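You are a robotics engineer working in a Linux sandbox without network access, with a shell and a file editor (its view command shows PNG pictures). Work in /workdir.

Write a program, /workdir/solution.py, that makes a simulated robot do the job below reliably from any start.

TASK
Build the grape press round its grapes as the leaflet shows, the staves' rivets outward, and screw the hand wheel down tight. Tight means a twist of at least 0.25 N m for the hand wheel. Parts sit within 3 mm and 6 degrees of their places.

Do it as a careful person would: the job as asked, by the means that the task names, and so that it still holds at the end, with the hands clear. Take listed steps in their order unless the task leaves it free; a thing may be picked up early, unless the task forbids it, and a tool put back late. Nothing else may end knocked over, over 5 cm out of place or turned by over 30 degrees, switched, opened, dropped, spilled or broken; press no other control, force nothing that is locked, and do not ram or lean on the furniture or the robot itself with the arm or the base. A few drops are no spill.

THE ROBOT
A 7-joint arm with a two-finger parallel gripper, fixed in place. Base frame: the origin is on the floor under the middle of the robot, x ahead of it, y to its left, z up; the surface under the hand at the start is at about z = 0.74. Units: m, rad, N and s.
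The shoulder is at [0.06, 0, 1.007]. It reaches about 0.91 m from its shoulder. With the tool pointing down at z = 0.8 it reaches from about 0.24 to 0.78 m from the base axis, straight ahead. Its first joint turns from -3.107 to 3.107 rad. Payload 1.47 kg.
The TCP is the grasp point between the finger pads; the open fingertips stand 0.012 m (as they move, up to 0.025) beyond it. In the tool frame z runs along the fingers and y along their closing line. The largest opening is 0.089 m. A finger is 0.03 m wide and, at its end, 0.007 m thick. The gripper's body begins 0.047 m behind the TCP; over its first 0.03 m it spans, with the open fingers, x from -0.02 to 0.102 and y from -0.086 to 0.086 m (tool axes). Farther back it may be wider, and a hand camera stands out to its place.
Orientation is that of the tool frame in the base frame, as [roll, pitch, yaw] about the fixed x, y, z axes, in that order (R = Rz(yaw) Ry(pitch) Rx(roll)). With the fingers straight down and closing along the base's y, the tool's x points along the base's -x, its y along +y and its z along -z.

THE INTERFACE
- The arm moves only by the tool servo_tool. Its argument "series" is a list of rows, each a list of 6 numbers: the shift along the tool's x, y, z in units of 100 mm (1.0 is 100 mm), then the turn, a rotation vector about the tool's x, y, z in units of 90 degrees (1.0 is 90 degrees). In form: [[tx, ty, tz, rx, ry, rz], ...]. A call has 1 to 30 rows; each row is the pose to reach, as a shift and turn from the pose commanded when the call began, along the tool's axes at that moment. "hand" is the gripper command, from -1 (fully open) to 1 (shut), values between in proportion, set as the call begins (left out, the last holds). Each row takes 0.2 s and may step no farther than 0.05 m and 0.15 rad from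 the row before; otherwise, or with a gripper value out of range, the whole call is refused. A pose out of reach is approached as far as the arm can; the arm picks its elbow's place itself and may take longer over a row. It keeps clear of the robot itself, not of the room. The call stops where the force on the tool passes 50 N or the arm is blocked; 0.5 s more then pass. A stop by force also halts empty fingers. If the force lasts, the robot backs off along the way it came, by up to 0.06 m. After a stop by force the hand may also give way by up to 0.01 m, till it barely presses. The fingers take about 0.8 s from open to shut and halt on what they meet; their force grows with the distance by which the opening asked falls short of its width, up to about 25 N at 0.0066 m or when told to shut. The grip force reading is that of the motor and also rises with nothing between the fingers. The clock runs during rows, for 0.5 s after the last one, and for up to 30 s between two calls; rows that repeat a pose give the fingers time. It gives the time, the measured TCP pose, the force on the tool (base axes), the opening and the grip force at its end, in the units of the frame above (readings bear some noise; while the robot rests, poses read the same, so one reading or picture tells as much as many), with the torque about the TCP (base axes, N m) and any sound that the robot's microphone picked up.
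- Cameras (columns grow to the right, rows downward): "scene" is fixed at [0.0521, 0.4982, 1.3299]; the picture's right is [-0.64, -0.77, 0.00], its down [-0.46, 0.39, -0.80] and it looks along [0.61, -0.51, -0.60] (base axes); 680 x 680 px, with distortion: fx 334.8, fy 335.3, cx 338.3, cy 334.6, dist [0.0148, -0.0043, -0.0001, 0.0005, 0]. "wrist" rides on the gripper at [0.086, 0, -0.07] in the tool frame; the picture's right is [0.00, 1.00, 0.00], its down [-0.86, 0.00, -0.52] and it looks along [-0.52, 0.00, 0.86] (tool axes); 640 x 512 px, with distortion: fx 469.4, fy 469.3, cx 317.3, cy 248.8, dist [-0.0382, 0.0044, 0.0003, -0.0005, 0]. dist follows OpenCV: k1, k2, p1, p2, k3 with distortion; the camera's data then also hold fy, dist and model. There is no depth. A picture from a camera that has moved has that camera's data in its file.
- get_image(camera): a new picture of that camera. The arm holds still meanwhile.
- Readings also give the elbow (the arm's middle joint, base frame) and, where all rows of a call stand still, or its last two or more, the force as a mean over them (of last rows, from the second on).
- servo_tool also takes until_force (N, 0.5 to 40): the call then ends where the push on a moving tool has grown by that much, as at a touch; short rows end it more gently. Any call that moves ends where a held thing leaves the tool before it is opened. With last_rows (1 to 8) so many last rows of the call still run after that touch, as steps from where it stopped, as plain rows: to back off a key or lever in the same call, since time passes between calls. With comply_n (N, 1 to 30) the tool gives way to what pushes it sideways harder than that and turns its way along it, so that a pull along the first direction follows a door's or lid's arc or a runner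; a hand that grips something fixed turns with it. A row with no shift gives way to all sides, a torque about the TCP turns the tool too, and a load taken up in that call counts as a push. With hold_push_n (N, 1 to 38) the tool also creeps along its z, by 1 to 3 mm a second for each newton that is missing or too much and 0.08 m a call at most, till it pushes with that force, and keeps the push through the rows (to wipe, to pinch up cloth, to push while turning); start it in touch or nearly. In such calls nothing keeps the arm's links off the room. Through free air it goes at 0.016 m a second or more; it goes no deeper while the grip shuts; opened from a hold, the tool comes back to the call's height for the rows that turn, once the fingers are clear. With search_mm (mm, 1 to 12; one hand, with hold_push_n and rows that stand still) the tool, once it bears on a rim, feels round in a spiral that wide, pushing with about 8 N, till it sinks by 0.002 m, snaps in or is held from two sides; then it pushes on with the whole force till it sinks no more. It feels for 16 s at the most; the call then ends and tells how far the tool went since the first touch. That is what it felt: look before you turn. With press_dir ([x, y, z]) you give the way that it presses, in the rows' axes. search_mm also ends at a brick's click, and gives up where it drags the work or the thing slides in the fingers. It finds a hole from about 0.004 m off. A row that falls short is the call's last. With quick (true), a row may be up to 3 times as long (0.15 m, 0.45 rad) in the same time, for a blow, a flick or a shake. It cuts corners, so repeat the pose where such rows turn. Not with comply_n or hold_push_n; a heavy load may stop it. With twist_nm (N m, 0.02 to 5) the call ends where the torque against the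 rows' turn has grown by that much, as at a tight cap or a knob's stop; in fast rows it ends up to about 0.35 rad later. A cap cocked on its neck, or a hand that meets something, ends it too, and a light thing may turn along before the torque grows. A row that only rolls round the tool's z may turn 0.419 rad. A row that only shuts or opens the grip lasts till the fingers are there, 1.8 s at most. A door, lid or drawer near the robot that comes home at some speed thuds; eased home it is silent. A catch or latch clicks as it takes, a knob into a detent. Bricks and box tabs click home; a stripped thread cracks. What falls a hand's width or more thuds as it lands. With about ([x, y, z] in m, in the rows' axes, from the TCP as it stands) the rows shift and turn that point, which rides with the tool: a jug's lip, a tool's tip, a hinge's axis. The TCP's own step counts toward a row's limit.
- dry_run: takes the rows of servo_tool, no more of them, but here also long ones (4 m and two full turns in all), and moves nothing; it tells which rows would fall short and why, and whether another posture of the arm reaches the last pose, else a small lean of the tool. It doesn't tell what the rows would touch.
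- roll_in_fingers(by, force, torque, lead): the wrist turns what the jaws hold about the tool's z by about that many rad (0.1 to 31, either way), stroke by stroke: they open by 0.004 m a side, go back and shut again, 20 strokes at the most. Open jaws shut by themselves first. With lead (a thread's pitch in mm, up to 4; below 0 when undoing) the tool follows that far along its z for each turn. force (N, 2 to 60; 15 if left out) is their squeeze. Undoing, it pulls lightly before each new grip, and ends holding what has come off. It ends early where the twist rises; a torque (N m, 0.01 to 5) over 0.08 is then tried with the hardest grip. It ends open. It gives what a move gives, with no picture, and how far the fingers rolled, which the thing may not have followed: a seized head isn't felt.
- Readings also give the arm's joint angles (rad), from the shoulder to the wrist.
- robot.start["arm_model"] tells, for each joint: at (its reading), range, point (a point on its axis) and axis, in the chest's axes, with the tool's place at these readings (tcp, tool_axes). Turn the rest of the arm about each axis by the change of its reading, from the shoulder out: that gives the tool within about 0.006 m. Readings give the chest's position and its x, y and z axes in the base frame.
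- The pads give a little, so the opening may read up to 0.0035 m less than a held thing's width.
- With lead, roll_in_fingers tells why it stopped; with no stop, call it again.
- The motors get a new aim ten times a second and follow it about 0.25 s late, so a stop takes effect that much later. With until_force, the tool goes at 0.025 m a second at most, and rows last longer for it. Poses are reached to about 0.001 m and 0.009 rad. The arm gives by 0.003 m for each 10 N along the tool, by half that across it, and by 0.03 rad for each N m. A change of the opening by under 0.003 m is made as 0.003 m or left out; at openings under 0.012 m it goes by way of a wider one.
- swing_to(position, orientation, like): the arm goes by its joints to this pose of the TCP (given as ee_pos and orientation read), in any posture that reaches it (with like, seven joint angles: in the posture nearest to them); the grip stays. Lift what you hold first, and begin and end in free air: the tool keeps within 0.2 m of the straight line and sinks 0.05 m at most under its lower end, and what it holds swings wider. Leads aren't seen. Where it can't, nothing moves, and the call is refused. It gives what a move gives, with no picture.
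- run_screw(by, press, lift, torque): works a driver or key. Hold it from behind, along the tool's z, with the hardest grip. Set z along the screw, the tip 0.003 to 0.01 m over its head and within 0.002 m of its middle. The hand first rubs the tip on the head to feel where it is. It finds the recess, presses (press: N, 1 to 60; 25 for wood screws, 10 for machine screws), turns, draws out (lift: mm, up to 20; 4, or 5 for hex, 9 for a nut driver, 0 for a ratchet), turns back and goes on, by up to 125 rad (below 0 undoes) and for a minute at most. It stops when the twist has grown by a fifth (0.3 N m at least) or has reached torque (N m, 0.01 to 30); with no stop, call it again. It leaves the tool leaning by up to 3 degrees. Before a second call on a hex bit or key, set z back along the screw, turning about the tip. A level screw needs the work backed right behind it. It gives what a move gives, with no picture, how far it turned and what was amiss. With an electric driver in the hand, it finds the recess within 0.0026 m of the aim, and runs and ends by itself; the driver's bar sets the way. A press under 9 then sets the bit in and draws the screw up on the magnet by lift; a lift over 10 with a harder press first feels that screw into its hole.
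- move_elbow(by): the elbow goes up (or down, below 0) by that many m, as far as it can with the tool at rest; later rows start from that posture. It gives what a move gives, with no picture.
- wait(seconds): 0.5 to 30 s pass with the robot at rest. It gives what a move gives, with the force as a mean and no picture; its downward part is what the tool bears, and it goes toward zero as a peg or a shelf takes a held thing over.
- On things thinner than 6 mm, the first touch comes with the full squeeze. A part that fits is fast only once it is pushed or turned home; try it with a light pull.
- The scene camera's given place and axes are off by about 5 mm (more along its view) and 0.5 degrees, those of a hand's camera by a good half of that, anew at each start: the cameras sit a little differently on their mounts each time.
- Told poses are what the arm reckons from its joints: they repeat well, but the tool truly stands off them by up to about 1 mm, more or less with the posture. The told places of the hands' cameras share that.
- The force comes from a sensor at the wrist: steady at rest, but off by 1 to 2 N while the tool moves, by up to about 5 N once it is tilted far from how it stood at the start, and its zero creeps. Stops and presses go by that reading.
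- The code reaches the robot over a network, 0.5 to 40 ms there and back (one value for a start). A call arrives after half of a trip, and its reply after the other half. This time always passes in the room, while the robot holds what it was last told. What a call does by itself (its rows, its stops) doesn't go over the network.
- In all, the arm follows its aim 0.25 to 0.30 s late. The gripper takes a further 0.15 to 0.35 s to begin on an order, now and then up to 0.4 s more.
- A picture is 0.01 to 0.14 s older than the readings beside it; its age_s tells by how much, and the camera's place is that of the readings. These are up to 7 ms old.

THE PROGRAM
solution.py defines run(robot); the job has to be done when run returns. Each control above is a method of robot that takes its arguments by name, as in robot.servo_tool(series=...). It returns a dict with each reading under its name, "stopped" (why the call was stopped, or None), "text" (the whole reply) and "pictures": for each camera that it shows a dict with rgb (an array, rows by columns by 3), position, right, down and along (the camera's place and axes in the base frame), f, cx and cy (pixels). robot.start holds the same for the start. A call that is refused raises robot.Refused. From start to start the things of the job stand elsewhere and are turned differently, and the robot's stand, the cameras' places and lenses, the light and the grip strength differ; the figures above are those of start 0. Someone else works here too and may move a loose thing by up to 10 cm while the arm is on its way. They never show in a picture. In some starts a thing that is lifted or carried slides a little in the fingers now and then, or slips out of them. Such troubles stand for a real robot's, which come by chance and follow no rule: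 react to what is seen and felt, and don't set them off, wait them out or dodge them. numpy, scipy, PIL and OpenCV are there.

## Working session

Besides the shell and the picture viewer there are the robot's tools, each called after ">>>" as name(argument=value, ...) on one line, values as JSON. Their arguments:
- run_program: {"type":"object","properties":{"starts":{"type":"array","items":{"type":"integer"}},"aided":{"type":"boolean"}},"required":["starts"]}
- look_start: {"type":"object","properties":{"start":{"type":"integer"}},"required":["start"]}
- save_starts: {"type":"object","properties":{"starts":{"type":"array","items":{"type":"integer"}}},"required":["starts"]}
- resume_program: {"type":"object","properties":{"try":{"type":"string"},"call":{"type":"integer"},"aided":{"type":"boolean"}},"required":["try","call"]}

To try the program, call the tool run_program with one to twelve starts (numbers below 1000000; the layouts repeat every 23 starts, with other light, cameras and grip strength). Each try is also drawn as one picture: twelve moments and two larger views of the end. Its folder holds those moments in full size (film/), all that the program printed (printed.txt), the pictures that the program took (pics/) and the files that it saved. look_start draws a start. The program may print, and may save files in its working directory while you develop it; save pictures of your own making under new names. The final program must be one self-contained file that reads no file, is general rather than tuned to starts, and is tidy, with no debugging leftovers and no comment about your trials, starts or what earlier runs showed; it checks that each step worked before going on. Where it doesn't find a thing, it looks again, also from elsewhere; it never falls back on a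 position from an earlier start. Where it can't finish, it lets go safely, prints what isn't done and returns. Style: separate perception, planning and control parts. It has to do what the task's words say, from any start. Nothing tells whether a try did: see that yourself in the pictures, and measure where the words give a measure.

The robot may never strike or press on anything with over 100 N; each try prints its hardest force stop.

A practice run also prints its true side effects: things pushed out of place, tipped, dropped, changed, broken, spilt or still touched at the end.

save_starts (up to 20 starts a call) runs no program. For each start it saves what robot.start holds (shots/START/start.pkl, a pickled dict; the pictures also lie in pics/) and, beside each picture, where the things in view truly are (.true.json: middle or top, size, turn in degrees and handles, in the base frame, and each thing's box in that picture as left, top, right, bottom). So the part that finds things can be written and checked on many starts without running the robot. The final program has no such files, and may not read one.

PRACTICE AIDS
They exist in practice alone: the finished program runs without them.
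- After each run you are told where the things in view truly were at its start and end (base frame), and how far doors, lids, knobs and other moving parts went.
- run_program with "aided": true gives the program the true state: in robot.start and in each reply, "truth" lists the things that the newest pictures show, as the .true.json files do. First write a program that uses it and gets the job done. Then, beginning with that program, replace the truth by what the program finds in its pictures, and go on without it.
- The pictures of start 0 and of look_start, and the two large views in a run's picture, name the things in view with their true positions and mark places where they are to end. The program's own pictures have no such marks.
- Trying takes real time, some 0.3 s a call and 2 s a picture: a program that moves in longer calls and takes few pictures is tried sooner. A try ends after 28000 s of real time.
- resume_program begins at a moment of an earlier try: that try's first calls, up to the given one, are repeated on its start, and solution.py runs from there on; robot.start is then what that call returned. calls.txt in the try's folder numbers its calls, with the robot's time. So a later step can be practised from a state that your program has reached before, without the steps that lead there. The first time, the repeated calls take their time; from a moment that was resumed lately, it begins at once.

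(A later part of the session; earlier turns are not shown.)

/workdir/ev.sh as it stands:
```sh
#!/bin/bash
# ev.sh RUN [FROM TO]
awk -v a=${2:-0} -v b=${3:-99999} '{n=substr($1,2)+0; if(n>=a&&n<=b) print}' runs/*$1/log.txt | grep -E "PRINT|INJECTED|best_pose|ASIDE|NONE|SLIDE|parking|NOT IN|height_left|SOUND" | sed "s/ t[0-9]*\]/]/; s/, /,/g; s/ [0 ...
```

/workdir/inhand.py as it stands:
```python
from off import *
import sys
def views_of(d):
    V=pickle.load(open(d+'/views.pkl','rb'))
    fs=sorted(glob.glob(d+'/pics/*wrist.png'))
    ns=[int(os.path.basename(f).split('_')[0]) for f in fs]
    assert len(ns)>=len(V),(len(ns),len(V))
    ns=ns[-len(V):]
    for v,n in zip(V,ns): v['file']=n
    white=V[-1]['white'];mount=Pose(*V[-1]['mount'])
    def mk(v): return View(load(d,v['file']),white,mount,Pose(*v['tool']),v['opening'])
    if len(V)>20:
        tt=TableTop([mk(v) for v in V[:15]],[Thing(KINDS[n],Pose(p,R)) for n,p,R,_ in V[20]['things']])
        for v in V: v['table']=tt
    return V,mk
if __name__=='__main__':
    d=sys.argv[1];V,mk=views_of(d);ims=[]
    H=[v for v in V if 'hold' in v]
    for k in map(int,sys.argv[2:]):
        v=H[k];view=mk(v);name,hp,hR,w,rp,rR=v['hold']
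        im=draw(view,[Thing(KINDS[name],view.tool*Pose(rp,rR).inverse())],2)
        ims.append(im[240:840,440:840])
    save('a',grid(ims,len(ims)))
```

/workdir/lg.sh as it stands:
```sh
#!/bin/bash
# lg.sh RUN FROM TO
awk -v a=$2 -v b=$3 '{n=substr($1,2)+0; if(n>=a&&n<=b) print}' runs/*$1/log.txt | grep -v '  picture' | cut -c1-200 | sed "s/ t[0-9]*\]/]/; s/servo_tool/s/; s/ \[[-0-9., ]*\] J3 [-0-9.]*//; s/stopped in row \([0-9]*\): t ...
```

>>> run_program(starts=[147,148,149,150,151,152,153,154,155,156,157,158], aided=true)

```text
start 147: the program ran to its end; ended at 978 s after 417 calls; force stops 0; side effects: none; picture: runs/031_start147/film.png
truly, at the start (base frame, m): oak stave middle [0.613, 0.218, 0.807], turned 102.0 degrees; oak stave middle [0.623, 0.169, 0.807], turned 102.0 degrees; oak stave middle [0.634, 0.121, 0.807], turned 102.0 degrees; oak stave middle [0.67, 0.23, 0.807], turned 102.0 degrees; oak stave middle [0.68, 0.181, 0.807], turned 102.0 degrees; oak stave middle [0.69, 0.133, 0.807], turned 102.0 degrees; oak stave middle [0.669, -0.111, 0.807], turned -96.0 degrees; oak stave middle [0.664, -0.161, 0.807], turned -96.0 degrees; oak stave middle [0.659, -0.211, 0.807], turned -96.0 degrees; oak stave middle [0.726, -0.117, 0.807], turned -96.0 degrees; oak stave middle [0.721, -0.167, 0.807], turned -96.0 degrees; oak stave middle [0.716, -0.217, 0.807], turned -96.0 degrees; press hoop middle [0.486, 0.262, 0.748], turned 92.0 degrees; half plate middle [0.403, -0.188, 0.758], turned 170.0 degrees; dark block middle [0.503, -0.256, 0.752], turned -62.0 degrees; half plate middle [0.498, -0.381, 0.758], turned -110.0 degrees
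truly, at the end (base frame, m): oak stave middle [0.635, 0.06, 0.831], turned 60.0 degrees; oak stave middle [0.565, 0.06, 0.831], turned 119.0 degrees; oak stave middle [0.6, 0.069, 0.831], turned 90.0 degrees; oak stave middle [0.53, 0.001, 0.831], turned -180.0 degrees; oak stave middle [0.66, 0.035, 0.831], turned 30.0 degrees; oak stave middle [0.54, 0.035, 0.831], turned 150.0 degrees; oak stave middle [0.6, -0.069, 0.831], turned -90.0 degrees; oak stave middle [0.565, -0.06, 0.831], turned -120.0 degrees; oak stave middle [0.634, -0.06, 0.831], turned -60.0 degrees; oak stave middle [0.54, -0.034, 0.831], turned -150.0 degrees; oak stave middle [0.66, -0.034, 0.831], turned -30.0 degrees; oak stave middle [0.669, 0.0, 0.831], turned 0.0 degrees; press hoop middle [0.6, 0.001, 0.864], turned 90.0 degrees; half plate middle [0.601, -0.03, 0.864], turned -90.0 degrees; dark block middle [0.624, -0.001, 0.874], turned 91.0 degrees; half plate middle [0.6, 0.031, 0.864], turned 89.0 degrees
[417] The press is built and tight.

start 148: the program ran to its end; ended at 899 s after 367 calls; force stops 0; side effects: none; picture: runs/031_start148/film.png
truly, at the start (base frame, m): oak stave middle [0.59, 0.39, 0.807], turned 76.0 degrees; oak stave middle [0.578, 0.342, 0.807], turned 76.0 degrees; oak stave middle [0.566, 0.293, 0.807], turned 76.0 degrees; oak stave middle [0.646, 0.376, 0.807], turned 76.0 degrees; oak stave middle [0.634, 0.328, 0.807], turned 76.0 degrees; oak stave middle [0.622, 0.279, 0.807], turned 76.0 degrees; oak stave middle [0.628, -0.021, 0.807], turned -121.0 degrees; oak stave middle [0.602, -0.063, 0.807], turned -121.0 degrees; oak stave middle [0.576, -0.106, 0.807], turned -121.0 degrees; oak stave middle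 [0.677, -0.051, 0.807], turned -121.0 degrees; oak stave middle [0.651, -0.094, 0.807], turned -121.0 degrees; oak stave middle [0.625, -0.136, 0.807], turned -121.0 degrees; press hoop middle [0.415, 0.305, 0.748], turned -104.0 degrees; half plate middle [0.411, 0.015, 0.758], turned 38.0 degrees; dark block middle [0.617, -0.219, 0.752], turned -170.0 degrees; half plate middle [0.407, -0.108, 0.758], turned 79.0 degrees
truly, at the end (base frame, m): oak stave middle [0.585, 0.16, 0.831], turned 60.0 degrees; oak stave middle [0.55, 0.169, 0.831], turned 90.0 degrees; oak stave middle [0.516, 0.16, 0.831], turned 120.0 degrees; oak stave middle [0.48, 0.1, 0.831], turned -180.0 degrees; oak stave middle [0.61, 0.135, 0.831], turned 30.0 degrees; oak stave middle [0.49, 0.135, 0.831], turned 150.0 degrees; oak stave middle [0.515, 0.04, 0.831], turned -120.0 degrees; oak stave middle [0.584, 0.041, 0.831], turned -60.0 degrees; oak stave middle [0.55, 0.031, 0.831], turned -90.0 degrees; oak stave middle [0.619, 0.101, 0.831], turned 0.0 degrees; oak stave middle [0.49, 0.065, 0.831], turned -150.0 degrees; oak stave middle [0.61, 0.066, 0.831], turned -30.0 degrees; press hoop middle [0.549, 0.102, 0.864], turned -90.0 degrees; half plate middle [0.55, 0.13, 0.864], turned 90.0 degrees; dark block middle [0.574, 0.099, 0.874], turned -89.0 degrees; half plate middle [0.551, 0.069, 0.864], turned -90.0 degrees
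[367] The press is built and tight.

start 149: the program ran to its end; ended at 1052 s after 475 calls; force stops 0; side effects: none; picture: runs/031_start149/film.png
truly, at the start (base frame, m): oak stave middle [0.621, 0.321, 0.807], turned 100.0 degrees; oak stave middle [0.629, 0.272, 0.807], turned 100.0 degrees; oak stave middle [0.638, 0.222, 0.807], turned 100.0 degrees; oak stave middle [0.678, 0.331, 0.807], turned 100.0 degrees; oak stave middle [0.686, 0.282, 0.807], turned 100.0 degrees; oak stave middle [0.695, 0.232, 0.807], turned 100.0 degrees; oak stave middle [0.637, -0.115, 0.807], turned -57.0 degrees; oak stave middle [0.665, -0.157, 0.807], turned -57.0 degrees; oak stave middle [0.692, -0.199, 0.807], turned -57.0 degrees; oak stave middle [0.686, -0.083, 0.807], turned -57.0 degrees; oak stave middle [0.713, -0.125, 0.807], turned -57.0 degrees; oak stave middle [0.741, -0.167, 0.807], turned -57.0 degrees; press hoop middle [0.492, 0.33, 0.748], turned 93.0 degrees; half plate middle [0.443, -0.082, 0.758], turned 7.0 degrees; dark block middle [0.619, -0.37, 0.752], turned 128.0 degrees; half plate middle [0.806, -0.335, 0.758], turned -124.0 degrees
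truly, at the end (base frame, m): oak stave middle [0.54, 0.135, 0.831], turned 150.0 degrees; oak stave middle [0.6, 0.169, 0.831], turned 90.0 degrees; oak stave middle [0.565, 0.16, 0.831], turned 120.0 degrees; oak stave middle [0.53, 0.1, 0.831], turned -180.0 degrees; oak stave middle [0.66, 0.135, 0.831], turned 30.0 degrees; oak stave middle [0.635, 0.16, 0.831], turned 60.0 degrees; oak stave middle [0.6, 0.031, 0.831], turned -90.0 degrees; oak stave middle [0.635, 0.041, 0.831], turned -60.0 degrees; oak stave middle [0.66, 0.066, 0.831], turned -30.0 degrees; oak stave middle [0.565, 0.04, 0.831], turned -120.0 degrees; oak stave middle [0.541, 0.067, 0.831], turned -150.0 degrees; oak stave middle [0.669, 0.101, 0.831], turned 0.0 degrees; press hoop middle [0.6, 0.103, 0.864], turned 89.0 degrees; half plate middle [0.601, 0.131, 0.864], turned 90.0 degrees; dark block middle [0.625, 0.101, 0.874], turned -90.0 degrees; half plate middle [0.6, 0.071, 0.864], turned -90.0 degrees
[270] half plate: the part left the fingers
[275] looking round: there is no clear path
[281] looking round: there is no clear path
[295] half plate: it sits askew in the fingers
[475] The press is built and tight.

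start 150: the program ran to its end; ended at 1014 s after 433 calls; force stops 0; side effects: none; picture: runs/031_start150/film.png
truly, at the start (base frame, m): oak stave middle [0.639, 0.224, 0.807], turned 63.0 degrees; oak stave middle [0.616, 0.179, 0.807], turned 63.0 degrees; oak stave middle [0.594, 0.135, 0.807], turned 63.0 degrees; oak stave middle [0.691, 0.197, 0.807], turned 63.0 degrees; oak stave middle [0.668, 0.153, 0.807], turned 63.0 degrees; oak stave middle [0.645, 0.108, 0.807], turned 63.0 degrees; oak stave middle [0.597, -0.227, 0.807], turned -63.0 degrees; oak stave middle [0.619, -0.272, 0.807], turned -63.0 degrees; oak stave middle [0.641, -0.317, 0.807], turned -63.0 degrees; oak stave middle [0.649, -0.201, 0.807], turned -63.0 degrees; oak stave middle [0.671, -0.246, 0.807], turned -63.0 degrees; oak stave middle [0.693, -0.291, 0.807], turned -63.0 degrees; press hoop middle [0.392, 0.161, 0.748], turned 79.0 degrees; half plate middle [0.397, -0.111, 0.758], turned -104.0 degrees; dark block middle [0.563, -0.418, 0.752], turned -85.0 degrees; half plate middle [0.435, -0.275, 0.758], turned -141.0 degrees
truly, at the end (base frame, m): oak stave middle [0.49, 0.035, 0.831], turned 151.0 degrees; oak stave middle [0.515, 0.06, 0.831], turned 120.0 degrees; oak stave middle [0.55, 0.069, 0.831], turned 90.0 degrees; oak stave middle [0.48, 0.001, 0.831], turned -180.0 degrees; oak stave middle [0.61, 0.034, 0.831], turned 30.0 degrees; oak stave middle [0.576, 0.079, 0.845], turned 58.0 degrees; oak stave middle [0.55, -0.069, 0.831], turned -89.0 degrees; oak stave middle [0.515, -0.06, 0.831], turned -119.0 degrees; oak stave middle [0.61, -0.034, 0.831], turned -30.0 degrees; oak stave middle [0.585, -0.06, 0.831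], turned -59.0 degrees; oak stave middle [0.49, -0.035, 0.831], turned -150.0 degrees; oak stave middle [0.619, 0.001, 0.831], turned 0.0 degrees; press hoop middle [0.548, -0.001, 0.864], turned 92.0 degrees; half plate middle [0.551, -0.029, 0.864], turned -90.0 degrees; dark block middle [0.525, 0.001, 0.874], turned 90.0 degrees; half plate middle [0.549, 0.031, 0.864], turned 90.0 degrees
[93] stave: the part left the fingers
[295] half plate: the part left the fingers
[433] The press is built and tight.

start 151: the program ran to its end; ended at 939 s after 400 calls; force stops 0; side effects: none; picture: runs/031_start151/film.png
truly, at the start (base frame, m): oak stave middle [0.603, 0.339, 0.807], turned 72.0 degrees; oak stave middle [0.588, 0.291, 0.807], turned 72.0 degrees; oak stave middle [0.573, 0.244, 0.807], turned 72.0 degrees; oak stave middle [0.659, 0.321, 0.807], turned 72.0 degrees; oak stave middle [0.643, 0.274, 0.807], turned 72.0 degrees; oak stave middle [0.628, 0.226, 0.807], turned 72.0 degrees; oak stave middle [0.621, -0.094, 0.807], turned -94.0 degrees; oak stave middle [0.617, -0.144, 0.807], turned -94.0 degrees; oak stave middle [0.614, -0.194, 0.807], turned -94.0 degrees; oak stave middle [0.679, -0.098, 0.807], turned -94.0 degrees; oak stave middle [0.675, -0.148, 0.807], turned -94.0 degrees; oak stave middle [0.672, -0.198, 0.807], turned -94.0 degrees; press hoop middle [0.419, 0.312, 0.748], turned -170.0 degrees; half plate middle [0.41, -0.007, 0.758], turned 148.0 degrees; dark block middle [0.67, -0.336, 0.752], turned 43.0 degrees; half plate middle [0.464, -0.201, 0.758], turned 85.0 degrees
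truly, at the end (base frame, m): oak stave middle [0.49, 0.085, 0.831], turned 150.0 degrees; oak stave middle [0.516, 0.11, 0.831], turned 120.0 degrees; oak stave middle [0.55, 0.119, 0.831], turned 90.0 degrees; oak stave middle [0.48, 0.051, 0.831], turned -180.0 degrees; oak stave middle [0.61, 0.085, 0.831], turned 30.0 degrees; oak stave middle [0.585, 0.11, 0.831], turned 60.0 degrees; oak stave middle [0.55, -0.02, 0.831], turned -90.0 degrees; oak stave middle [0.515, -0.01, 0.831], turned -120.0 degrees; oak stave middle [0.586, -0.011, 0.831], turned -60.0 degrees; oak stave middle [0.61, 0.016, 0.831], turned -30.0 degrees; oak stave middle [0.49, 0.015, 0.831], turned -150.0 degrees; oak stave middle [0.619, 0.051, 0.831], turned 0.0 degrees; press hoop middle [0.549, 0.048, 0.864], turned 90.0 degrees; half plate middle [0.55, 0.021, 0.864], turned -90.0 degrees; dark block middle [0.574, 0.051, 0.874], turned 91.0 degrees; half plate middle [0.551, 0.081, 0.864], turned 90.0 degrees
[314] cross block: the part left the fingers
[400] The press is built and tight.

start 152: the program ran to its end; ended at 922 s after 386 calls; force stops 0; side effects: none; picture: runs/031_start152/film.png
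truly, at the start (base frame, m): oak stave middle [0.543, 0.348, 0.807], turned 106.0 degrees; oak stave middle [0.556, 0.299, 0.807], turned 106.0 degrees; oak stave middle [0.57, 0.251, 0.807], turned 106.0 degrees; oak stave middle [0.599, 0.363, 0.807], turned 106.0 degrees; oak stave middle [0.612, 0.315, 0.807], turned 106.0 degrees; oak stave middle [0.626, 0.267, 0.807], turned 106.0 degrees; oak stave middle [0.559, -0.142, 0.807], turned -56.0 degrees; oak stave middle [0.587, -0.184, 0.807], turned -56.0 degrees; oak stave middle [0.615, -0.226, 0.807], turned -56.0 degrees; oak stave middle [0.607, -0.11, 0.807], turned -56.0 degrees; oak stave middle [0.635, -0.152, 0.807], turned -56.0 degrees; oak stave middle [0.663, -0.193, 0.807], turned -56.0 degrees; press hoop middle [0.371, 0.288, 0.748], turned 58.0 degrees; half plate middle [0.396, 0.005, 0.758], turned 119.0 degrees; dark block middle [0.462, -0.386, 0.752], turned -5.0 degrees; half plate middle [0.384, -0.167, 0.758], turned 80.0 degrees
truly, at the end (base frame, m): oak stave middle [0.585, 0.11, 0.831], turned 60.0 degrees; oak stave middle [0.516, 0.111, 0.831], turned 120.0 degrees; oak stave middle [0.55, 0.12, 0.831], turned 89.0 degrees; oak stave middle [0.481, 0.05, 0.831], turned -180.0 degrees; oak stave middle [0.61, 0.085, 0.831], turned 30.0 degrees; oak stave middle [0.49, 0.085, 0.831], turned 150.0 degrees; oak stave middle [0.55, -0.019, 0.831], turned -90.0 degrees; oak stave middle [0.515, -0.01, 0.831], turned -120.0 degrees; oak stave middle [0.49, 0.015, 0.831], turned -150.0 degrees; oak stave middle [0.585, -0.01, 0.831], turned -61.0 degrees; oak stave middle [0.61, 0.016, 0.831], turned -30.0 degrees; oak stave middle [0.619, 0.051, 0.831], turned 0.0 degrees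; press hoop middle [0.549, 0.05, 0.864], turned 90.0 degrees; half plate middle [0.551, 0.08, 0.864], turned 88.0 degrees; dark block middle [0.575, 0.05, 0.874], turned 90.0 degrees; half plate middle [0.55, 0.02, 0.864], turned -92.0 degrees
[386] The press is built and tight.

start 153: the program ran to its end; ended at 919 s after 393 calls; force stops 0; side effects: none; picture: runs/031_start153/film.png
truly, at the start (base frame, m): oak stave middle [0.543, 0.244, 0.807], turned 112.0 degrees; oak stave middle [0.562, 0.197, 0.807], turned 112.0 degrees; oak stave middle [0.58, 0.151, 0.807], turned 112.0 degrees; oak stave middle [0.597, 0.265, 0.807], turned 112.0 degrees; oak stave middle [0.615, 0.219, 0.807], turned 112.0 degrees; oak stave middle [0.634, 0.173, 0.807], turned 112.0 degrees; oak stave middle [0.444, -0.189, 0.807], turned -90.0 degrees; oak stave middle [0.444, -0.239, 0.807], turned -90.0 degrees; oak stave middle [0.444, -0.289, 0.807], turned -90.0 degrees; oak stave middle [0.502, -0.19, 0.807], turned -90.0 degrees; oak stave middle [0.502, -0.24, 0.807], turned -90.0 degrees; oak stave middle [0.502, -0.29, 0.807], turned -90.0 degrees; press hoop middle [0.345, 0.287, 0.748], turned 144.0 degrees; half plate middle [0.318, -0.041, 0.758], turned -27.0 degrees; dark block middle [0.485, -0.346, 0.752], turned 0.0 degrees; half plate middle [0.321, -0.228, 0.758], turned -87.0 degrees
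truly, at the end (base frame, m): oak stave middle [0.465, 0.061, 0.831], turned 120.0 degrees; oak stave middle [0.5, 0.07, 0.831], turned 90.0 degrees; oak stave middle [0.535, 0.06, 0.831], turned 60.0 degrees; oak stave middle [0.559, 0.034, 0.831], turned 30.0 degrees; oak stave middle [0.44, 0.035, 0.831], turned 150.0 degrees; oak stave middle [0.569, 0.0, 0.831], turned 0.0 degrees; oak stave middle [0.5, -0.069, 0.831], turned -90.0 degrees; oak stave middle [0.466, -0.06, 0.831], turned -120.0 degrees; oak stave middle [0.534, -0.06, 0.831], turned -59.0 degrees; oak stave middle [0.44, -0.035, 0.831], turned -150.0 degrees; oak stave middle [0.56, -0.035, 0.831], turned -30.0 degrees; oak stave middle [0.431, 0.0, 0.831], turned -180.0 degrees; press hoop middle [0.501, 0.0, 0.864], turned 91.0 degrees; half plate middle [0.501, -0.031, 0.864], turned -90.0 degrees; dark block middle [0.476, -0.001, 0.874], turned -90.0 degrees; half plate middle [0.499, 0.03, 0.864], turned 90.0 degrees
[287] dark block: the fingers closed to 0 mm
[393] The press is built and tight.

start 154: the program ran to its end; ended at 1202 s after 591 calls; force stops 0; side effects: none; picture: runs/031_start154/film.png
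truly, at the start (base frame, m): oak stave middle [0.618, 0.187, 0.807], turned 105.0 degrees; oak stave middle [0.631, 0.139, 0.807], turned 105.0 degrees; oak stave middle [0.644, 0.091, 0.807], turned 105.0 degrees; oak stave middle [0.674, 0.203, 0.807], turned 105.0 degrees; oak stave middle [0.687, 0.154, 0.807], turned 105.0 degrees; oak stave middle [0.7, 0.106, 0.807], turned 105.0 degrees; oak stave middle [0.605, -0.202, 0.807], turned -83.0 degrees; oak stave middle [0.611, -0.251, 0.807], turned -83.0 degrees; oak stave middle [0.618, -0.301, 0.807], turned -83.0 degrees; oak stave middle [0.663, -0.195, 0.807], turned -83.0 degrees; oak stave middle [0.669, -0.244, 0.807], turned -83.0 degrees; oak stave middle [0.675, -0.294, 0.807], turned -83.0 degrees; press hoop middle [0.443, 0.149, 0.748], turned 96.0 degrees; half plate middle [0.438, -0.147, 0.758], turned 133.0 degrees; dark block middle [0.758, -0.224, 0.752], turned -100.0 degrees; half plate middle [0.465, -0.339, 0.758], turned 68.0 degrees
truly, at the end (base frame, m): oak stave middle [0.565, 0.011, 0.831], turned 120.0 degrees; oak stave middle [0.6, 0.019, 0.831], turned 90.0 degrees; oak stave middle [0.635, 0.01, 0.831], turned 60.0 degrees; oak stave middle [0.54, -0.015, 0.831], turned 150.0 degrees; oak stave middle [0.661, -0.015, 0.831], turned 30.0 degrees; oak stave middle [0.669, -0.05, 0.831], turned 0.0 degrees; oak stave middle [0.6, -0.119, 0.831], turned -90.0 degrees; oak stave middle [0.566, -0.109, 0.831], turned -120.0 degrees; oak stave middle [0.541, -0.084, 0.831], turned -150.0 degrees; oak stave middle [0.635, -0.11, 0.831], turned -60.0 degrees; oak stave middle [0.66, -0.084, 0.831], turned -30.0 degrees; oak stave middle [0.531, -0.05, 0.831], turned -180.0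 degrees; press hoop middle [0.602, -0.048, 0.864], turned 88.0 degrees; half plate middle [0.6, -0.019, 0.864], turned 90.0 degrees; dark block middle [0.625, -0.051, 0.874], turned -90.0 degrees; half plate middle [0.6, -0.08, 0.864], turned -91.0 degrees
[48] stave: the part left the fingers
[300] half plate: it sits askew in the fingers
[589] no hand wheel was found
[591] Not done: hand wheel.

start 155: the program ran to its end; ended at 908 s after 375 calls; force stops 0; side effects: none; picture: runs/031_start155/film.png
truly, at the start (base frame, m): oak stave middle [0.574, 0.206, 0.807], turned 118.0 degrees; oak stave middle [0.598, 0.162, 0.807], turned 118.0 degrees; oak stave middle [0.622, 0.118, 0.807], turned 118.0 degrees; oak stave middle [0.625, 0.233, 0.807], turned 118.0 degrees; oak stave middle [0.649, 0.189, 0.807], turned 118.0 degrees; oak stave middle [0.673, 0.145, 0.807], turned 118.0 degrees; oak stave middle [0.612, -0.17, 0.807], turned -102.0 degrees; oak stave middle [0.602, -0.219, 0.807], turned -102.0 degrees; oak stave middle [0.592, -0.268, 0.807], turned -102.0 degrees; oak stave middle [0.669, -0.181, 0.807], turned -102.0 degrees; oak stave middle [0.659, -0.23, 0.807], turned -102.0 degrees; oak stave middle [0.649, -0.279, 0.807], turned -102.0 degrees; press hoop middle [0.71, 0.443, 0.748], turned 110.0 degrees; half plate middle [0.456, 0.143, 0.758], turned -20.0 degrees; dark block middle [0.763, -0.251, 0.752], turned 35.0 degrees; half plate middle [0.459, -0.282, 0.758], turned -70.0 degrees
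truly, at the end (base frame, m): oak stave middle [0.6, 0.069, 0.831], turned 90.0 degrees; oak stave middle [0.566, 0.06, 0.831], turned 120.0 degrees; oak stave middle [0.635, 0.059, 0.831], turned 60.0 degrees; oak stave middle [0.54, 0.035, 0.831], turned 150.0 degrees; oak stave middle [0.66, 0.035, 0.831], turned 30.0 degrees; oak stave middle [0.53, 0.0, 0.831], turned -180.0 degrees; oak stave middle [0.6, -0.069, 0.831], turned -91.0 degrees; oak stave middle [0.566, -0.06, 0.831], turned -120.0 degrees; oak stave middle [0.635, -0.06, 0.831], turned -60.0 degrees; oak stave middle [0.54, -0.035, 0.831], turned -150.0 degrees; oak stave middle [0.66, -0.034, 0.831], turned -30.0 degrees; oak stave middle [0.669, 0.001, 0.831], turned 0.0 degrees; press hoop middle [0.6, -0.002, 0.864], turned 92.0 degrees; half plate middle [0.6, -0.03, 0.864], turned -90.0 degrees; dark block middle [0.576, 0.0, 0.874], turned 90.0 degrees; half plate middle [0.601, 0.03, 0.864], turned 90.0 degrees
[375] The press is built and tight.

start 156: the program ran to its end; ended at 902 s after 374 calls; force stops 0; side effects: none; picture: runs/031_start156/film.png
truly, at the start (base frame, m): oak stave middle [0.526, 0.228, 0.807], turned 109.0 degrees; oak stave middle [0.543, 0.181, 0.807], turned 109.0 degrees; oak stave middle [0.559, 0.134, 0.807], turned 109.0 degrees; oak stave middle [0.581, 0.247, 0.807], turned 109.0 degrees; oak stave middle [0.598, 0.2, 0.807], turned 109.0 degrees; oak stave middle [0.614, 0.153, 0.807], turned 109.0 degrees; oak stave middle [0.505, -0.224, 0.807], turned -89.0 degrees; oak stave middle [0.506, -0.274, 0.807], turned -89.0 degrees; oak stave middle [0.507, -0.324, 0.807], turned -89.0 degrees; oak stave middle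 [0.563, -0.224, 0.807], turned -89.0 degrees; oak stave middle [0.564, -0.274, 0.807], turned -89.0 degrees; oak stave middle [0.565, -0.324, 0.807], turned -89.0 degrees; press hoop middle [0.363, 0.175, 0.748], turned -99.0 degrees; half plate middle [0.313, -0.178, 0.758], turned -13.0 degrees; dark block middle [0.432, -0.435, 0.752], turned -22.0 degrees; half plate middle [0.36, -0.33, 0.758], turned -104.0 degrees
truly, at the end (base frame, m): oak stave middle [0.535, 0.01, 0.831], turned 60.0 degrees; oak stave middle [0.5, 0.02, 0.831], turned 90.0 degrees; oak stave middle [0.465, 0.011, 0.831], turned 120.0 degrees; oak stave middle [0.569, -0.05, 0.831], turned 0.0 degrees; oak stave middle [0.56, -0.015, 0.831], turned 30.0 degrees; oak stave middle [0.44, -0.015, 0.831], turned 150.0 degrees; oak stave middle [0.5, -0.119, 0.831], turned -90.0 degrees; oak stave middle [0.465, -0.11, 0.831], turned -120.0 degrees; oak stave middle [0.44, -0.085, 0.831], turned -150.0 degrees; oak stave middle [0.535, -0.109, 0.831], turned -60.0 degrees; oak stave middle [0.56, -0.084, 0.831], turned -30.0 degrees; oak stave middle [0.43, -0.05, 0.831], turned -180.0 degrees; press hoop middle [0.5, -0.049, 0.864], turned -90.0 degrees; half plate middle [0.5, -0.082, 0.864], turned -90.0 degrees; dark block middle [0.474, -0.049, 0.874], turned -90.0 degrees; half plate middle [0.501, -0.02, 0.864], turned 90.0 degrees
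[374] The press is built and tight.

start 157: the program ran to its end; ended at 944 s after 398 calls; force stops 0; side effects: none; picture: runs/031_start157/film.png
truly, at the start (base frame, m): oak stave middle [0.632, 0.226, 0.807], turned 76.0 degrees; oak stave middle [0.62, 0.178, 0.807], turned 76.0 degrees; oak stave middle [0.608, 0.13, 0.807], turned 76.0 degrees; oak stave middle [0.688, 0.212, 0.807], turned 76.0 degrees; oak stave middle [0.676, 0.164, 0.807], turned 76.0 degrees; oak stave middle [0.664, 0.115, 0.807], turned 76.0 degrees; oak stave middle [0.612, -0.134, 0.807], turned -105.0 degrees; oak stave middle [0.6, -0.183, 0.807], turned -105.0 degrees; oak stave middle [0.587, -0.231, 0.807], turned -105.0 degrees; oak stave middle [0.668, -0.149, 0.807], turned -105.0 degrees; oak stave middle [0.656, -0.197, 0.807], turned -105.0 degrees; oak stave middle [0.643, -0.246, 0.807], turned -105.0 degrees; press hoop middle [0.426, 0.254, 0.748], turned -82.0 degrees; half plate middle [0.382, -0.139, 0.758], turned 92.0 degrees; dark block middle [0.391, -0.416, 0.752], turned -131.0 degrees; half plate middle [0.465, -0.3, 0.758], turned 110.0 degrees
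truly, at the end (base frame, m): oak stave middle [0.49, 0.035, 0.831], turned 150.0 degrees; oak stave middle [0.515, 0.06, 0.831], turned 120.0 degrees; oak stave middle [0.55, 0.069, 0.831], turned 90.0 degrees; oak stave middle [0.619, 0.0, 0.831], turned 0.0 degrees; oak stave middle [0.61, 0.035, 0.831], turned 30.0 degrees; oak stave middle [0.585, 0.06, 0.831], turned 60.0 degrees; oak stave middle [0.55, -0.069, 0.831], turned -91.0 degrees; oak stave middle [0.515, -0.06, 0.831], turned -120.0 degrees; oak stave middle [0.584, -0.059, 0.831], turned -60.0 degrees; oak stave middle [0.49, -0.035, 0.831], turned -150.0 degrees; oak stave middle [0.61, -0.034, 0.831], turned -30.0 degrees; oak stave middle [0.481, 0.0, 0.831], turned 180.0 degrees; press hoop middle [0.551, 0.0, 0.864], turned -90.0 degrees; half plate middle [0.55, 0.031, 0.864], turned 90.0 degrees; dark block middle [0.575, 0.001, 0.874], turned -90.0 degrees; half plate middle [0.55, -0.03, 0.864], turned -90.0 degrees
[295] dark block: the part left the fingers
[398] The press is built and tight.

start 158: the program ran to its end; ended at 901 s after 378 calls; force stops 0; side effects: none; picture: runs/031_start158/film.png
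truly, at the start (base frame, m): oak stave middle [0.603, 0.301, 0.807], turned 99.0 degrees; oak stave middle [0.61, 0.252, 0.807], turned 99.0 degrees; oak stave middle [0.618, 0.202, 0.807], turned 99.0 degrees; oak stave middle [0.66, 0.31, 0.807], turned 99.0 degrees; oak stave middle [0.668, 0.261, 0.807], turned 99.0 degrees; oak stave middle [0.675, 0.211, 0.807], turned 99.0 degrees; oak stave middle [0.607, -0.071, 0.807], turned -76.0 degrees; oak stave middle [0.619, -0.12, 0.807], turned -76.0 degrees; oak stave middle [0.631, -0.168, 0.807], turned -76.0 degrees; oak stave middle [0.664, -0.057, 0.807], turned -76.0 degrees; oak stave middle [0.676, -0.106, 0.807], turned -76.0 degrees; oak stave middle [0.687, -0.154, 0.807], turned -76.0 degrees; press hoop middle [0.462, 0.286, 0.748], turned 100.0 degrees; half plate middle [0.458, -0.054, 0.758], turned 155.0 degrees; dark block middle [0.626, -0.332, 0.752], turned 128.0 degrees; half plate middle [0.423, -0.477, 0.758], turned -19.0 degrees
truly, at the end (base frame, m): oak stave middle [0.635, 0.11, 0.831], turned 60.0 degrees; oak stave middle [0.565, 0.11, 0.831], turned 120.0 degrees; oak stave middle [0.6, 0.119, 0.831], turned 90.0 degrees; oak stave middle [0.531, 0.05, 0.831], turned -180.0 degrees; oak stave middle [0.66, 0.085, 0.831], turned 30.0 degrees; oak stave middle [0.54, 0.085, 0.831], turned 149.0 degrees; oak stave middle [0.6, -0.02, 0.831], turned -90.0 degrees; oak stave middle [0.565, -0.01, 0.831], turned -120.0 degrees; oak stave middle [0.634, -0.009, 0.831], turned -60.0 degrees; oak stave middle [0.66, 0.015, 0.831], turned -30.0 degrees; oak stave middle [0.54, 0.015, 0.831], turned -150.0 degrees; oak stave middle [0.669, 0.05, 0.831], turned 0.0 degrees; press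 hoop middle [0.599, 0.051, 0.864], turned 88.0 degrees; half plate middle [0.6, 0.08, 0.864], turned 90.0 degrees; dark block middle [0.625, 0.05, 0.874], turned -90.0 degrees; half plate middle [0.601, 0.02, 0.864], turned -90.0 degrees
[378] The press is built and tight.
```

```bash
cd /workdir; ./lg.sh 031_start150 84 135 | cut -c1-170; ./ev.sh 031_start154 | cut -c1-150 | head -50; grep anywhere runs/031_start154/log.txt | cut -c1-200
```

```text
[84] s 3 {} (516.5,58.0,235.7,30.4,t0.6) w14.8 F [-0.3,-0.3,-0.3] 
[85] next_move stave from (645.1,109.0,12.0,63.3,t0.0) lean 0.00 roll 0.6 open 28 esc [0 0 0] to (583.9,60.3,36.0,60.0,t0.0) drop 0 
[86] s 9 {h0.38} (644.5,106.9,235.4,-26.8,t0.2) w28.0 F [0.0,-0.3,-0.2] 
[87] s 2 {} (644.0,107.3,191.5,-26.8,t0.1) w28.0 F [-0.2,-0.1,-0.3] 
[88] near rack 0.66 d[0.0,0.0,0.0]r[0.0,0.0,0.0]
[88] refine rack (641.6,166.3,0.0,62.8,t0.0) fit 0.58 d[-0.0,-0.4,0.0]r[-0.0,0.0,-0.5]
[88] next_move stave from (644.5,108.6,12.0,62.8,t0.0) lean 0.00 roll 0.7 open 28 esc [0 0 0] to (583.9,60.3,36.0,60.0,t0.0) drop 0 
[89] s 2 {h0.38} (643.4,106.5,192.1,-27.3,t0.1) w28.0 F [-0.2,-0.2,0.0] 
[90] s 16 {uf5.0} (643.8,106.3,121.5,-27.3,t0.1) w28.0 F [-0.1,-0.4,0.0] 
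[91] s 3 {h1.0} (643.6,106.2,122.5,-27.3,t0.1) w9.2 F [-0.4,-0.2,-0.2] 
[92] s 6 {uf15.0} (643.6,106.2,145.0,-27.3,t0.1) w8.8 F [0.0,-0.3,-0.4] 
[93] s 9 {} (643.1,106.4,244.4,-27.3,t0.0) w0.0 F [-0.3,-0.4,-0.7] stopped in row 6: the held thing left the tool; the commanded pose is now the measured o
[93] PRINT stave: the part left the fingers
[94] s 3 {h0.66} (643.4,106.7,244.2,-27.3,t0.1) w14.8 F [-0.3,-0.6,-0.2] 
[95] s 6 {} (643.5,106.7,304.7,-27.3,t0.1) w14.8 F [-0.3,-0.2,0.0] 
[96] s 10 {h-1.0} (618.0,104.0,304.1,10.5,t28.7) w88.8 F [0.0,0.0,-0.2] 
[97] s 2 {} (617.4,103.2,286.2,10.4,t28.6) w88.8 F [-0.2,-0.3,0.1] 
[99] s 18 {h-1.0} (623.7,201.0,285.7,102.6,t0.2) w88.8 F [-0.4,-0.3,0.0] 
[100] s 2 {} (623.4,201.1,269.2,102.0,t0.2) w88.8 F [0.0,-0.4,-0.1] 
[102] s 2 {} (623.6,201.1,284.3,102.0,t0.2) w88.8 F [-0.5,-0.5,-0.1] 
[103] s 9 {h-1.0} (604.1,133.9,283.7,147.6,t11.5) w88.8 F [-0.4,-0.3,-0.2] 
[105] s 22 {h-1.0} (709.3,121.3,284.1,10.5,t6.9) w88.8 F [-0.1,-0.4,-0.3] 
[106] s 2 {} (709.1,120.9,278.3,10.6,t6.6) w88.8 F [-0.2,-0.4,-0.1] 
[108] s 14 {h-1.0} (658.5,14.9,278.9,-80.9,t0.1) w88.8 F [-0.3,-0.4,-0.3] 
[109] s 2 {} (659.4,15.5,268.5,-81.3,t0.1) w88.8 F [0.2,-0.2,-0.5] 
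[111] s 2 {} (659.1,15.6,283.1,-81.3,t0.1) w88.8 F [-0.4,-0.3,0.0] 
[112] s 9 {h-1.0} (615.5,71.2,282.9,-127.2,t11.5) w88.8 F [-0.2,-0.4,0.0] 
[113] colour_seen rack 0.64
[113] refine rack (642.0,166.6,0.0,62.8,t0.0) fit 0.53 d[0.4,0.3,0.0]r[-0.0,-0.0,1.2]
[113] relocate REFRESH rack True (642.0,166.6,0.0,62.8,t0.0)
[113] colour_seen washer 0.53
[113] refine washer (548.2,315.7,0.0,-18.2,t0.0) fit 0.89 d[0.4,-0.3,-0.0]r[0.0,0.0,0.4]
[113] relocate REFRESH washer True (548.2,315.7,0.0,-18.2,t0.0)
[113] rivets_seen 0.09
[113] rivets_seen -0.05
[113] best_pose stave (655.9,103.1,41.1,65.6,t89.3) up [0.0,-1.0,0.01] | truth oak stave d[-1.1,0.9,0.7] yaw 65.0 tilt 90
[113] note_place stave NOT IN PLACE
[113] next_move stave from (655.9,103.1,41.1,65.6,t89.3) lean 1.18 roll 0.7 open 28 to (583.9,60.3,36.0,60.0,t0.0) drop 11 
[114] s 25 {h0.38} (546.2,150.7,283.0,-25.0,t67.5) w27.2 F [0.3,-0.3,0.1] 
[115] s 5 {} (545.5,149.3,116.3,-25.2,t67.5) w27.2 F [0.0,0.0,0.0] 
[116] refine stave (655.6,102.7,41.1,65.5,t89.3) fit 0.78 d[-0.3,-0.3,-0.0]r[0.0,0.0,-0.0]
[116] next_move stave from (655.6,102.7,41.1,65.5,t89.3) lean 1.18 roll 0.7 open 28 to (583.9,60.3,36.0,60.0,t0.0) drop 11 
[117] s 2 {h0.38} (546.2,150.1,116.2,-25.1,t67.5) w27.2 F [-0.1,-0.1,0.3] 
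[118] s 16 {uf5.0} (545.8,150.9,46.8,-25.2,t67.5) w27.2 F [-0.1,-0.1,0.1] 
[119] s 3 {h1.0} (545.8,150.9,46.9,-25.1,t67.5) w9.2 F [-0.1,-0.1,0.2] 
[120] s 5 {uf15.0} (545.9,151.2,68.5,-25.2,t67.5) w9.2 F [0.0,-0.1,-0.5] 
[121] s 14 {} (546.0,152.0,295.7,-25.2,t67.5) w9.2 F [0.0,-0.2,-0.5] 
[122] s 23 {} (587.5,56.1,295.8,-29.7,t21.9) w9.2 F [-0.3,-0.3,-0.3] 
[123] hold_seen stave d[4.1,0.2,10.3]r[-0.1,-6.8,-0.2]
[124] s 3 {} (584.3,58.5,292.4,-30.2,t14.9) w9.2 F [-0.4,-0.3,-0.1] 
[125] s 30 {uf5.0} (584.5,58.2,178.6,-30.2,t14.9) w9.2 F [0.1,-0.4,0.3] touch27
[125] lower left 11.1
[126] s 3 {h0.66} (584.5,58.2,178.6,-30.2,t14.9) w15.2 F [0.0,-0.3,-0.1] 
[127] s 3 {uf5.0} (584.5,58.4,167.3,-30.0,t15.4) w15.2 F [-0.1,-0.4,0.0] 
[128] s 3 {h0.66} (584.4,58.2,167.2,-30.0,t15.4) w15.2 F [-0.2,-0.4,0.2] 
[129] s 3 {} (583.7,57.4,257.2,-30.0,t15.3) w15.2 F [-0.4,-0.3,0.0] 
[130] colour_seen stave 0.68
[130] next_move stave from (639.1,224.3,12.0,62.8,t0.0) lean 0.00 roll 0.8 open 28 esc [0 0 0] to (489.7,35.0,36.0,150.0,t0.0) drop 0 
[131] s 6 {h0.38} (638.6,223.0,257.3,-27.6,t0.1) w27.2 F [0.1,-0.7,0.4] 
[132] s 3 {} (638.5,221.9,191.7,-27.2,t0.1) w27.2 F [-0.3,-0.6,-0.2] 
[133] near rack 0.69 d[-2.4,0.0,0.0]r[0.0,0.0,0.0]
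[133] refine rack (641.6,165.6,0.0,62.9,t0.0) fit 0.45 d[1.9,-1.0,0.0]r[0.0,0.0,0.1]
[133] next_move stave from (638.5,223.3,12.0,62.9,t0.0) lean 0.00 roll 0.8 open 28 esc [0 0 0] to (489.7,35.0,36.0,150.0,t0.0) drop 0 
[134] s 2 {h0.38} (637.8,221.1,191.4,-27.1,t0.1) w27.2 F [-0.1,-0.4,-0.1] 
[135] s 16 {uf5.0} (637.9,221.5,121.6,-27.1,t0.1) w27.2 F [-0.1,-0.3,0.0] 
[48] PRINT stave: the part left the fingers
[68] best_pose stave (604.5,-203.1,13.0,-83.2,t0.1) | T d[-0.6,-1.1,1.0] yaw -83.0 tilt 0
[68] note_place stave NOT IN PLACE
[300] PRINT half plate: it sits askew in the fingers
[300] parking_move half plate (429.9,-255.9,0.0,-30.0)
[340] dark block from (757.8,-224.7,0.0,79.7) lean 0.12 roll 1.1 open 54 to (494.8,-266.6,0.0,150.0) ASIDE
[343] dark block from (757.6,-224.2,0.0,79.6) lean 0.12 roll 1.1 open 54 to (494.8,-266.6,0.0,150.0) ASIDE
[420] height_left left -5.9
[430] height_left left -4.9
[440] height_left left -5.6
[527] best_pose hand wheel NONE
[589] PRINT no hand wheel was found
[591] PRINT Not done: hand wheel.
[19 t20] anywhere press 0.81(600.7,-49.6,0.0,-120.0,t0.0) 0.07(420.1,142.4,0.0,153.5,t0.0) 0.04(609.6,142.2,-0.0,57.1,t0.0) 4.3s
[19 t20] anywhere leaflet's pictures 0.57(828.5,-8.6,-0.0,-8.6,t0.0) 0.30(260.1,735.5,0.0,-34.4,t0.0) 0.29(251.6,-725.9,0.0,34.4,t0.0) 11.3s
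[19 t20] anywhere rack 0.65(641.5,-247.6,-0.0,-83.6,t0.0) 0.62(661.2,144.6,-0.0,-75.0,t0.0) 0.23(584.4,-255.2,0.0,-84.3,t0.0) 12.5s
[40 t83] anywhere hoop 0.82(440.9,147.4,0.0,95.7,t0.0) 0.19(515.1,18.1,0.0,144.3,t0.0) 0.14(637.9,286.6,0.0,75.0,t0.0) 3.2s
[40 t83] anywhere half plate 0.93(458.4,-169.8,-0.0,132.1,t0.0) 0.90(451.9,-367.5,-0.0,66.4,t0.0) 0.60(602.8,-398.4,0.0,155.7,t0.0) 4.2s
[40 t83] anywhere dark block 0.88(758.6,-224.1,-0.0,77.9,t0.0) 0.87(510.0,-507.3,-0.0,72.1,t0.0) 0.34(408.8,212.7,-0.0,38.6,t0.0) 1.0s
[40 t83] anywhere cross block 0.89(577.7,-388.7,-0.0,72.1,t0.0) 0.51(510.0,-501.4,0.0,75.0,t0.0) 0.50(414.5,810.0,-0.0,92.9,t0.0) 0.4s
[40 t83] anywhere washer 0.69(452.4,335.6,0.0,8.6,t0.0) 0.1s
[40 t83] anywhere hand wheel 0.86(648.8,357.3,-0.0,47.9,t0.0) 0.1s
[488 t1044] anywhere hand wheel  0.1s
[509 t1066] anywhere hand wheel  0.1s
[589 t1198] anywhere hand wheel  0.1s
```

```bash
cd /workdir && ./lg.sh 031_start154 385 450 | cut -c1-190; cat t10.py; ls runs/031_start154/film; cat runs/031_start154/printed.txt | tail -5 | cut -c1-300
```

```text
[385] seat_pose cross block n1 fit 0.94 d[0.0,0.4,0.0]r[-0.0,0.0,0.1] | truth press hoop d[-1.6,-0.9,32.5] yaw 89.0 tilt 0
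[385] next_move washer from (452.2,334.6,-0.0,8.6,t0.0) lean 0.00 roll 0.0 open 52 to (599.4,-50.3,167.5,-30.0,t0.0) drop 0 
[386] s 11 {h-0.17} (453.2,334.7,265.9,38.5,t0.2) w52.0 F [-0.3,0.5,-0.4] 
[387] s 5 {} (452.2,334.2,96.8,38.4,t0.3) w52.0 F [-0.5,0.5,-0.5] 
[388] near washer 0.84 d[0.0,0.0,0.0]r[0.0,0.0,-5.7]
[388] refine washer (452.6,335.1,-0.0,2.9,t0.0) fit 0.78 d[0.4,0.5,0.0]r[-0.0,0.0,-0.0]
[388] next_move washer from (452.6,335.1,-0.0,2.9,t0.0) lean 0.00 roll 0.1 open 52 to (599.4,-50.3,167.5,-45.0,t0.0) drop 0 
[389] s 3 {h-0.17} (453.5,335.2,97.4,48.2,t0.3) w52.0 F [-0.2,0.5,0.0] 
[390] s 16 {uf5.0} (453.1,335.7,27.6,48.3,t0.3) w52.0 F [-0.5,0.4,-0.7] 
[391] s 3 {h1.0} (453.1,335.6,27.5,48.2,t0.3) w34.3 F [-0.5,0.5,-0.4] 
[392] s 5 {uf15.0} (453.6,335.3,49.7,48.3,t0.3) w34.3 F [-0.3,0.5,-1.5] 
[393] s 12 {} (453.1,335.4,252.8,48.2,t0.3) w34.3 F [-0.4,0.7,-1.5] 
[394] s 25 {} (599.5,-51.3,253.0,0.3,t0.3) w34.3 F [-0.6,0.6,-1.6] 
[395] hold_seen washer d[0.5,0.3,0.3]r[-0.1,-0.1,-0.0]
[396] s 2 {} (599.4,-49.5,237.5,0.3,t0.3) w34.3 F [-0.7,0.5,-1.3] 
[397] s 12 {uf5.0} (600.2,-49.6,194.9,0.3,t0.3) w34.1 F [-0.6,0.5,-0.8] touch12
[397] lower left -0.4
[398] s 3 {h0.13} (599.4,-50.2,194.9,0.3,t0.3) w38.5 F [-0.3,0.6,-0.6] 
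[399] s 3 {} (599.0,-50.5,285.8,0.3,t0.4) w38.5 F [-0.5,0.4,-0.5] 
[400] seat_pose washer n1 fit 0.44 d[-0.5,0.0,0.0]r[0.0,0.0,-0.0] | truth dark block d[-26.0,0.7,41.0] yaw -90.0 tilt 0
[400] next_move hand wheel from (648.1,356.9,0.0,46.6,t0.0) lean 0.00 roll 0.1 open 70 to (599.4,-50.3,182.5,0.0,t0.0) drop 0 
[401] s 11 {h-0.58} (623.4,341.5,285.5,36.2,t0.2) w70.5 F [-0.6,0.5,-0.1] 
[402] s 6 {} (647.1,357.6,94.8,36.7,t0.3) w70.5 F [-0.2,0.6,-0.6] 
[403] near hand wheel 0.88 d[-1.5,-1.5,0.0]r[0.0,0.0,0.0]
[403] refine hand wheel (647.0,355.7,0.0,46.1,t0.0) fit 0.73 d[0.4,0.3,0.0]r[-0.0,0.0,-0.5]
[403] next_move hand wheel from (647.0,355.7,0.0,46.1,t0.0) lean 0.00 roll 0.1 open 70 to (599.4,-50.3,182.5,0.0,t0.0) drop 0 
[404] s 2 {h-0.58} (647.7,356.3,95.8,36.2,t0.2) w70.5 F [-0.5,0.6,-0.5] 
[405] s 16 {uf5.0} (647.2,356.1,25.6,36.2,t0.2) w70.5 F [-0.2,0.5,-0.4] 
[406] s 3 {h1.0} (647.5,355.7,25.7,36.2,t0.2) w51.2 F [0.1,0.2,-0.4] 
[407] s 5 {uf15.0} (648.2,355.7,47.5,36.2,t0.2) w51.2 F [-0.5,0.7,-2.7] 
[408] s 12 {} (636.0,347.6,251.1,36.2,t0.2) w51.2 F [-0.3,0.7,-2.5] 
[409] s 25 {} (599.3,-50.8,250.6,-9.7,t0.3) w51.2 F [-0.4,0.7,-2.5] 
[410] hold_seen hand wheel d[0.1,0.8,0.5]r[0.1,0.4,0.0]
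[411] s 2 {} (599.7,-49.9,236.1,-9.7,t0.3) w51.2 F [-0.4,0.7,-2.7] 
[412] s 9 {uf5.0} (599.4,-49.5,217.8,-9.7,t0.4) w49.9 F [0.9,1.3,-6.3] touch6
[412] lower left 9.1
[413] roll_in_fingers 0 {'by': 12.57,'lead': 2,'torque': 0.4,'force': 20} (597.2,-50.1,221.5,19.9,t0.5) w0.0 F [-0.4,0.3,-0.4] the grip shut on nothing
[414] s 3 {h1.0} (597.2,-50.1,221.5,19.9,t0.5) w0.0 F [-0.3,0.4,-0.4] 
[415] s 3 {h-0.49} (597.1,-50.0,221.3,19.9,t0.5) w66.3 F [-0.6,0.6,-0.4] 
[416] s 2 {} (599.3,-50.4,256.3,19.9,t0.4) w66.3 F [-0.1,0.7,-0.6] 
[417] s 3 {h1.0} (599.3,-50.3,256.1,19.9,t0.4) w0.0 F [-0.2,0.5,-0.4] 
[418] s 7 {uf5.0} (599.3,-50.2,224.9,19.9,t0.5) w0.0 F [-0.1,0.2,-0.4] 
[419] s 2 {} (600.2,-50.4,256.7,19.9,t0.5) w0.0 F [-0.3,0.6,-0.6] 
[420] s 3 {h-0.58} (599.0,-50.8,256.2,19.9,t0.4) w70.5 F [-0.4,0.5,-0.4] 
[420] height_left left -5.9
[421] s 12 {uf5.0} (599.4,-49.8,202.2,19.9,t0.4) w70.5 F [-0.3,0.4,-0.2] 
[422] roll_in_fingers 0 {'by': -6.28,'lead': -2,'force': 20} (600.4,-49.5,207.1,-19.9,t0.5) w11.2 F [-0.1,0.3,-0.5] the grip shut on nothing
[423] roll_in_fingers 0 {'by': 12.57,'lead': 2,'torque': 0.4,'force': 20} (600.8,-49.2,207.4,43.1,t0.7) w19.2 F [-0.2,0.6,-0.6] the twist at the wrist rose to t
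[424] s 3 {h1.0} (600.8,-49.2,207.4,43.1,t0.7) w11.2 F [-0.5,0.7,-0.5] 
[425] s 3 {h-0.49} (600.9,-49.2,207.5,43.1,t0.7) w65.5 F [-0.1,0.5,-0.7] 
[426] s 3 {} (598.9,-50.2,255.8,43.1,t0.7) w65.5 F [-0.4,0.3,-0.7] 
[427] s 3 {h1.0} (598.9,-50.1,255.8,43.1,t0.7) w0.0 F [-0.3,0.4,-0.9] 
[428] s 7 {uf5.0} (599.3,-50.8,225.9,43.1,t0.7) w0.0 F [-0.1,0.3,-0.3] 
[429] s 2 {} (599.6,-49.9,256.4,43.1,t0.6) w0.0 F [-0.1,0.3,-0.5] 
[430] s 3 {h-0.58} (599.1,-49.9,255.8,43.1,t0.6) w70.5 F [-0.3,0.4,-0.6] 
[430] height_left left -4.9
[431] s 12 {uf5.0} (599.8,-49.8,203.5,43.1,t0.7) w70.5 F [-0.4,0.2,-0.4] 
[432] roll_in_fingers 0 {'by': -6.28,'lead': -2,'force': 20} (600.3,-49.9,209.1,153.2,t0.8) w34.3 F [-0.6,0.4,-1.5] it has come off its thread and is still held
[433] roll_in_fingers 0 {'by': 12.57,'lead': 2,'torque': 0.4,'force': 20} (602.0,-48.7,207.2,23.2,t0.4) w11.7 F [0.0,-0.1,-0.5] the grip shut on nothing
[434] s 3 {h1.0} (602.0,-48.8,207.2,23.2,t0.4) w11.7 F [-0.9,0.2,0.1] 
[435] s 3 {h-0.49} (602.0,-48.6,207.3,23.2,t0.4) w66.3 F [-0.3,0.0,-0.6] 
[436] s 3 {} (599.4,-49.7,255.8,23.2,t0.3) w66.8 F [-0.3,0.2,-0.4] 
[437] s 3 {h1.0} (599.4,-49.6,255.6,23.2,t0.3) w0.0 F [-0.4,0.2,-0.5] 
[438] s 7 {uf5.0} (599.4,-50.4,225.2,23.2,t0.4) w0.0 F [-0.4,0.2,-0.5] 
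[439] s 2 {} (599.5,-50.2,256.0,23.2,t0.7) w0.0 F [-0.3,0.1,-0.5] 
[440] s 3 {h-0.58} (599.6,-50.2,256.2,23.2,t0.7) w69.9 F [-0.4,0.3,-0.4] 
[440] height_left left -5.6
[441] s 3 {} (600.1,-50.7,346.3,23.2,t0.7) w69.9 F [-0.1,0.1,-0.5] 
[442] seat_pose hand wheel n1 fit 0.03 d[-0.2,-2.3,0.0]r[-0.0,-0.0,-0.1] | truth dark block d[-25.7,-1.6,60.5] yaw -90.0 tilt 0
[443] s 2 {} (599.9,-50.7,354.9,23.2,t0.7) w69.9 F [-0.4,0.2,-0.7] 
[444] s 10 {h-1.0} (603.2,2.7,354.8,86.3,t0.4) w88.9 F [-0.3,-0.1,-0.6] 
[446] s 21 {h-1.0} (595.1,-89.9,354.6,-74.5,t0.4) w88.9 F [-0.2,0.2,-0.7] 
[447] s 4 {h-1.0} (593.1,-103.3,354.8,-96.7,t0.2) w88.9 F [0.0,0.3,-0.6] 
[448] seat_pose hand wheel n3 fit 0.04 d[-1.6,1.8,-0.0]r[0.0,0.0,-0.4] | truth dark block d[-27.2,2.5,60.5] yaw -90.0 tilt 0
[449] s 17 {h-1.0} (572.4,-47.9,354.4,-5.0,t28.7) w88.9 F [-0.3,0.3,-0.4] 
[450] s 2 {} (572.9,-48.0,346.9,-5.1,t28.7) w88.9 F [-0.3,0.5,-0.4] 
from inhand import *
d='runs/'+sys.argv[1];V,mk=views_of(d);ims=[]
for n in map(int,sys.argv[2:]):
    v=min(V,key=lambda v:abs(v['n']-n));view=mk(v);ims.append(draw(view,[Thing(KINDS[a],Pose(b,c)) for a,b,c,_ in v['things']]))
save('a',grid(ims,min(3,len(ims))))
00_0s.png
01_66s.png
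02_103s.png
03_155s.png
04_219s.png
05_303s.png
06_376s.png
07_524s.png
08_729s.png
09_966s.png
10_1075s.png
11_1202s.png
[48] stave: the part left the fingers
[300] half plate: it sits askew in the fingers
[589] no hand wheel was found
[591] Not done: hand wheel.
```

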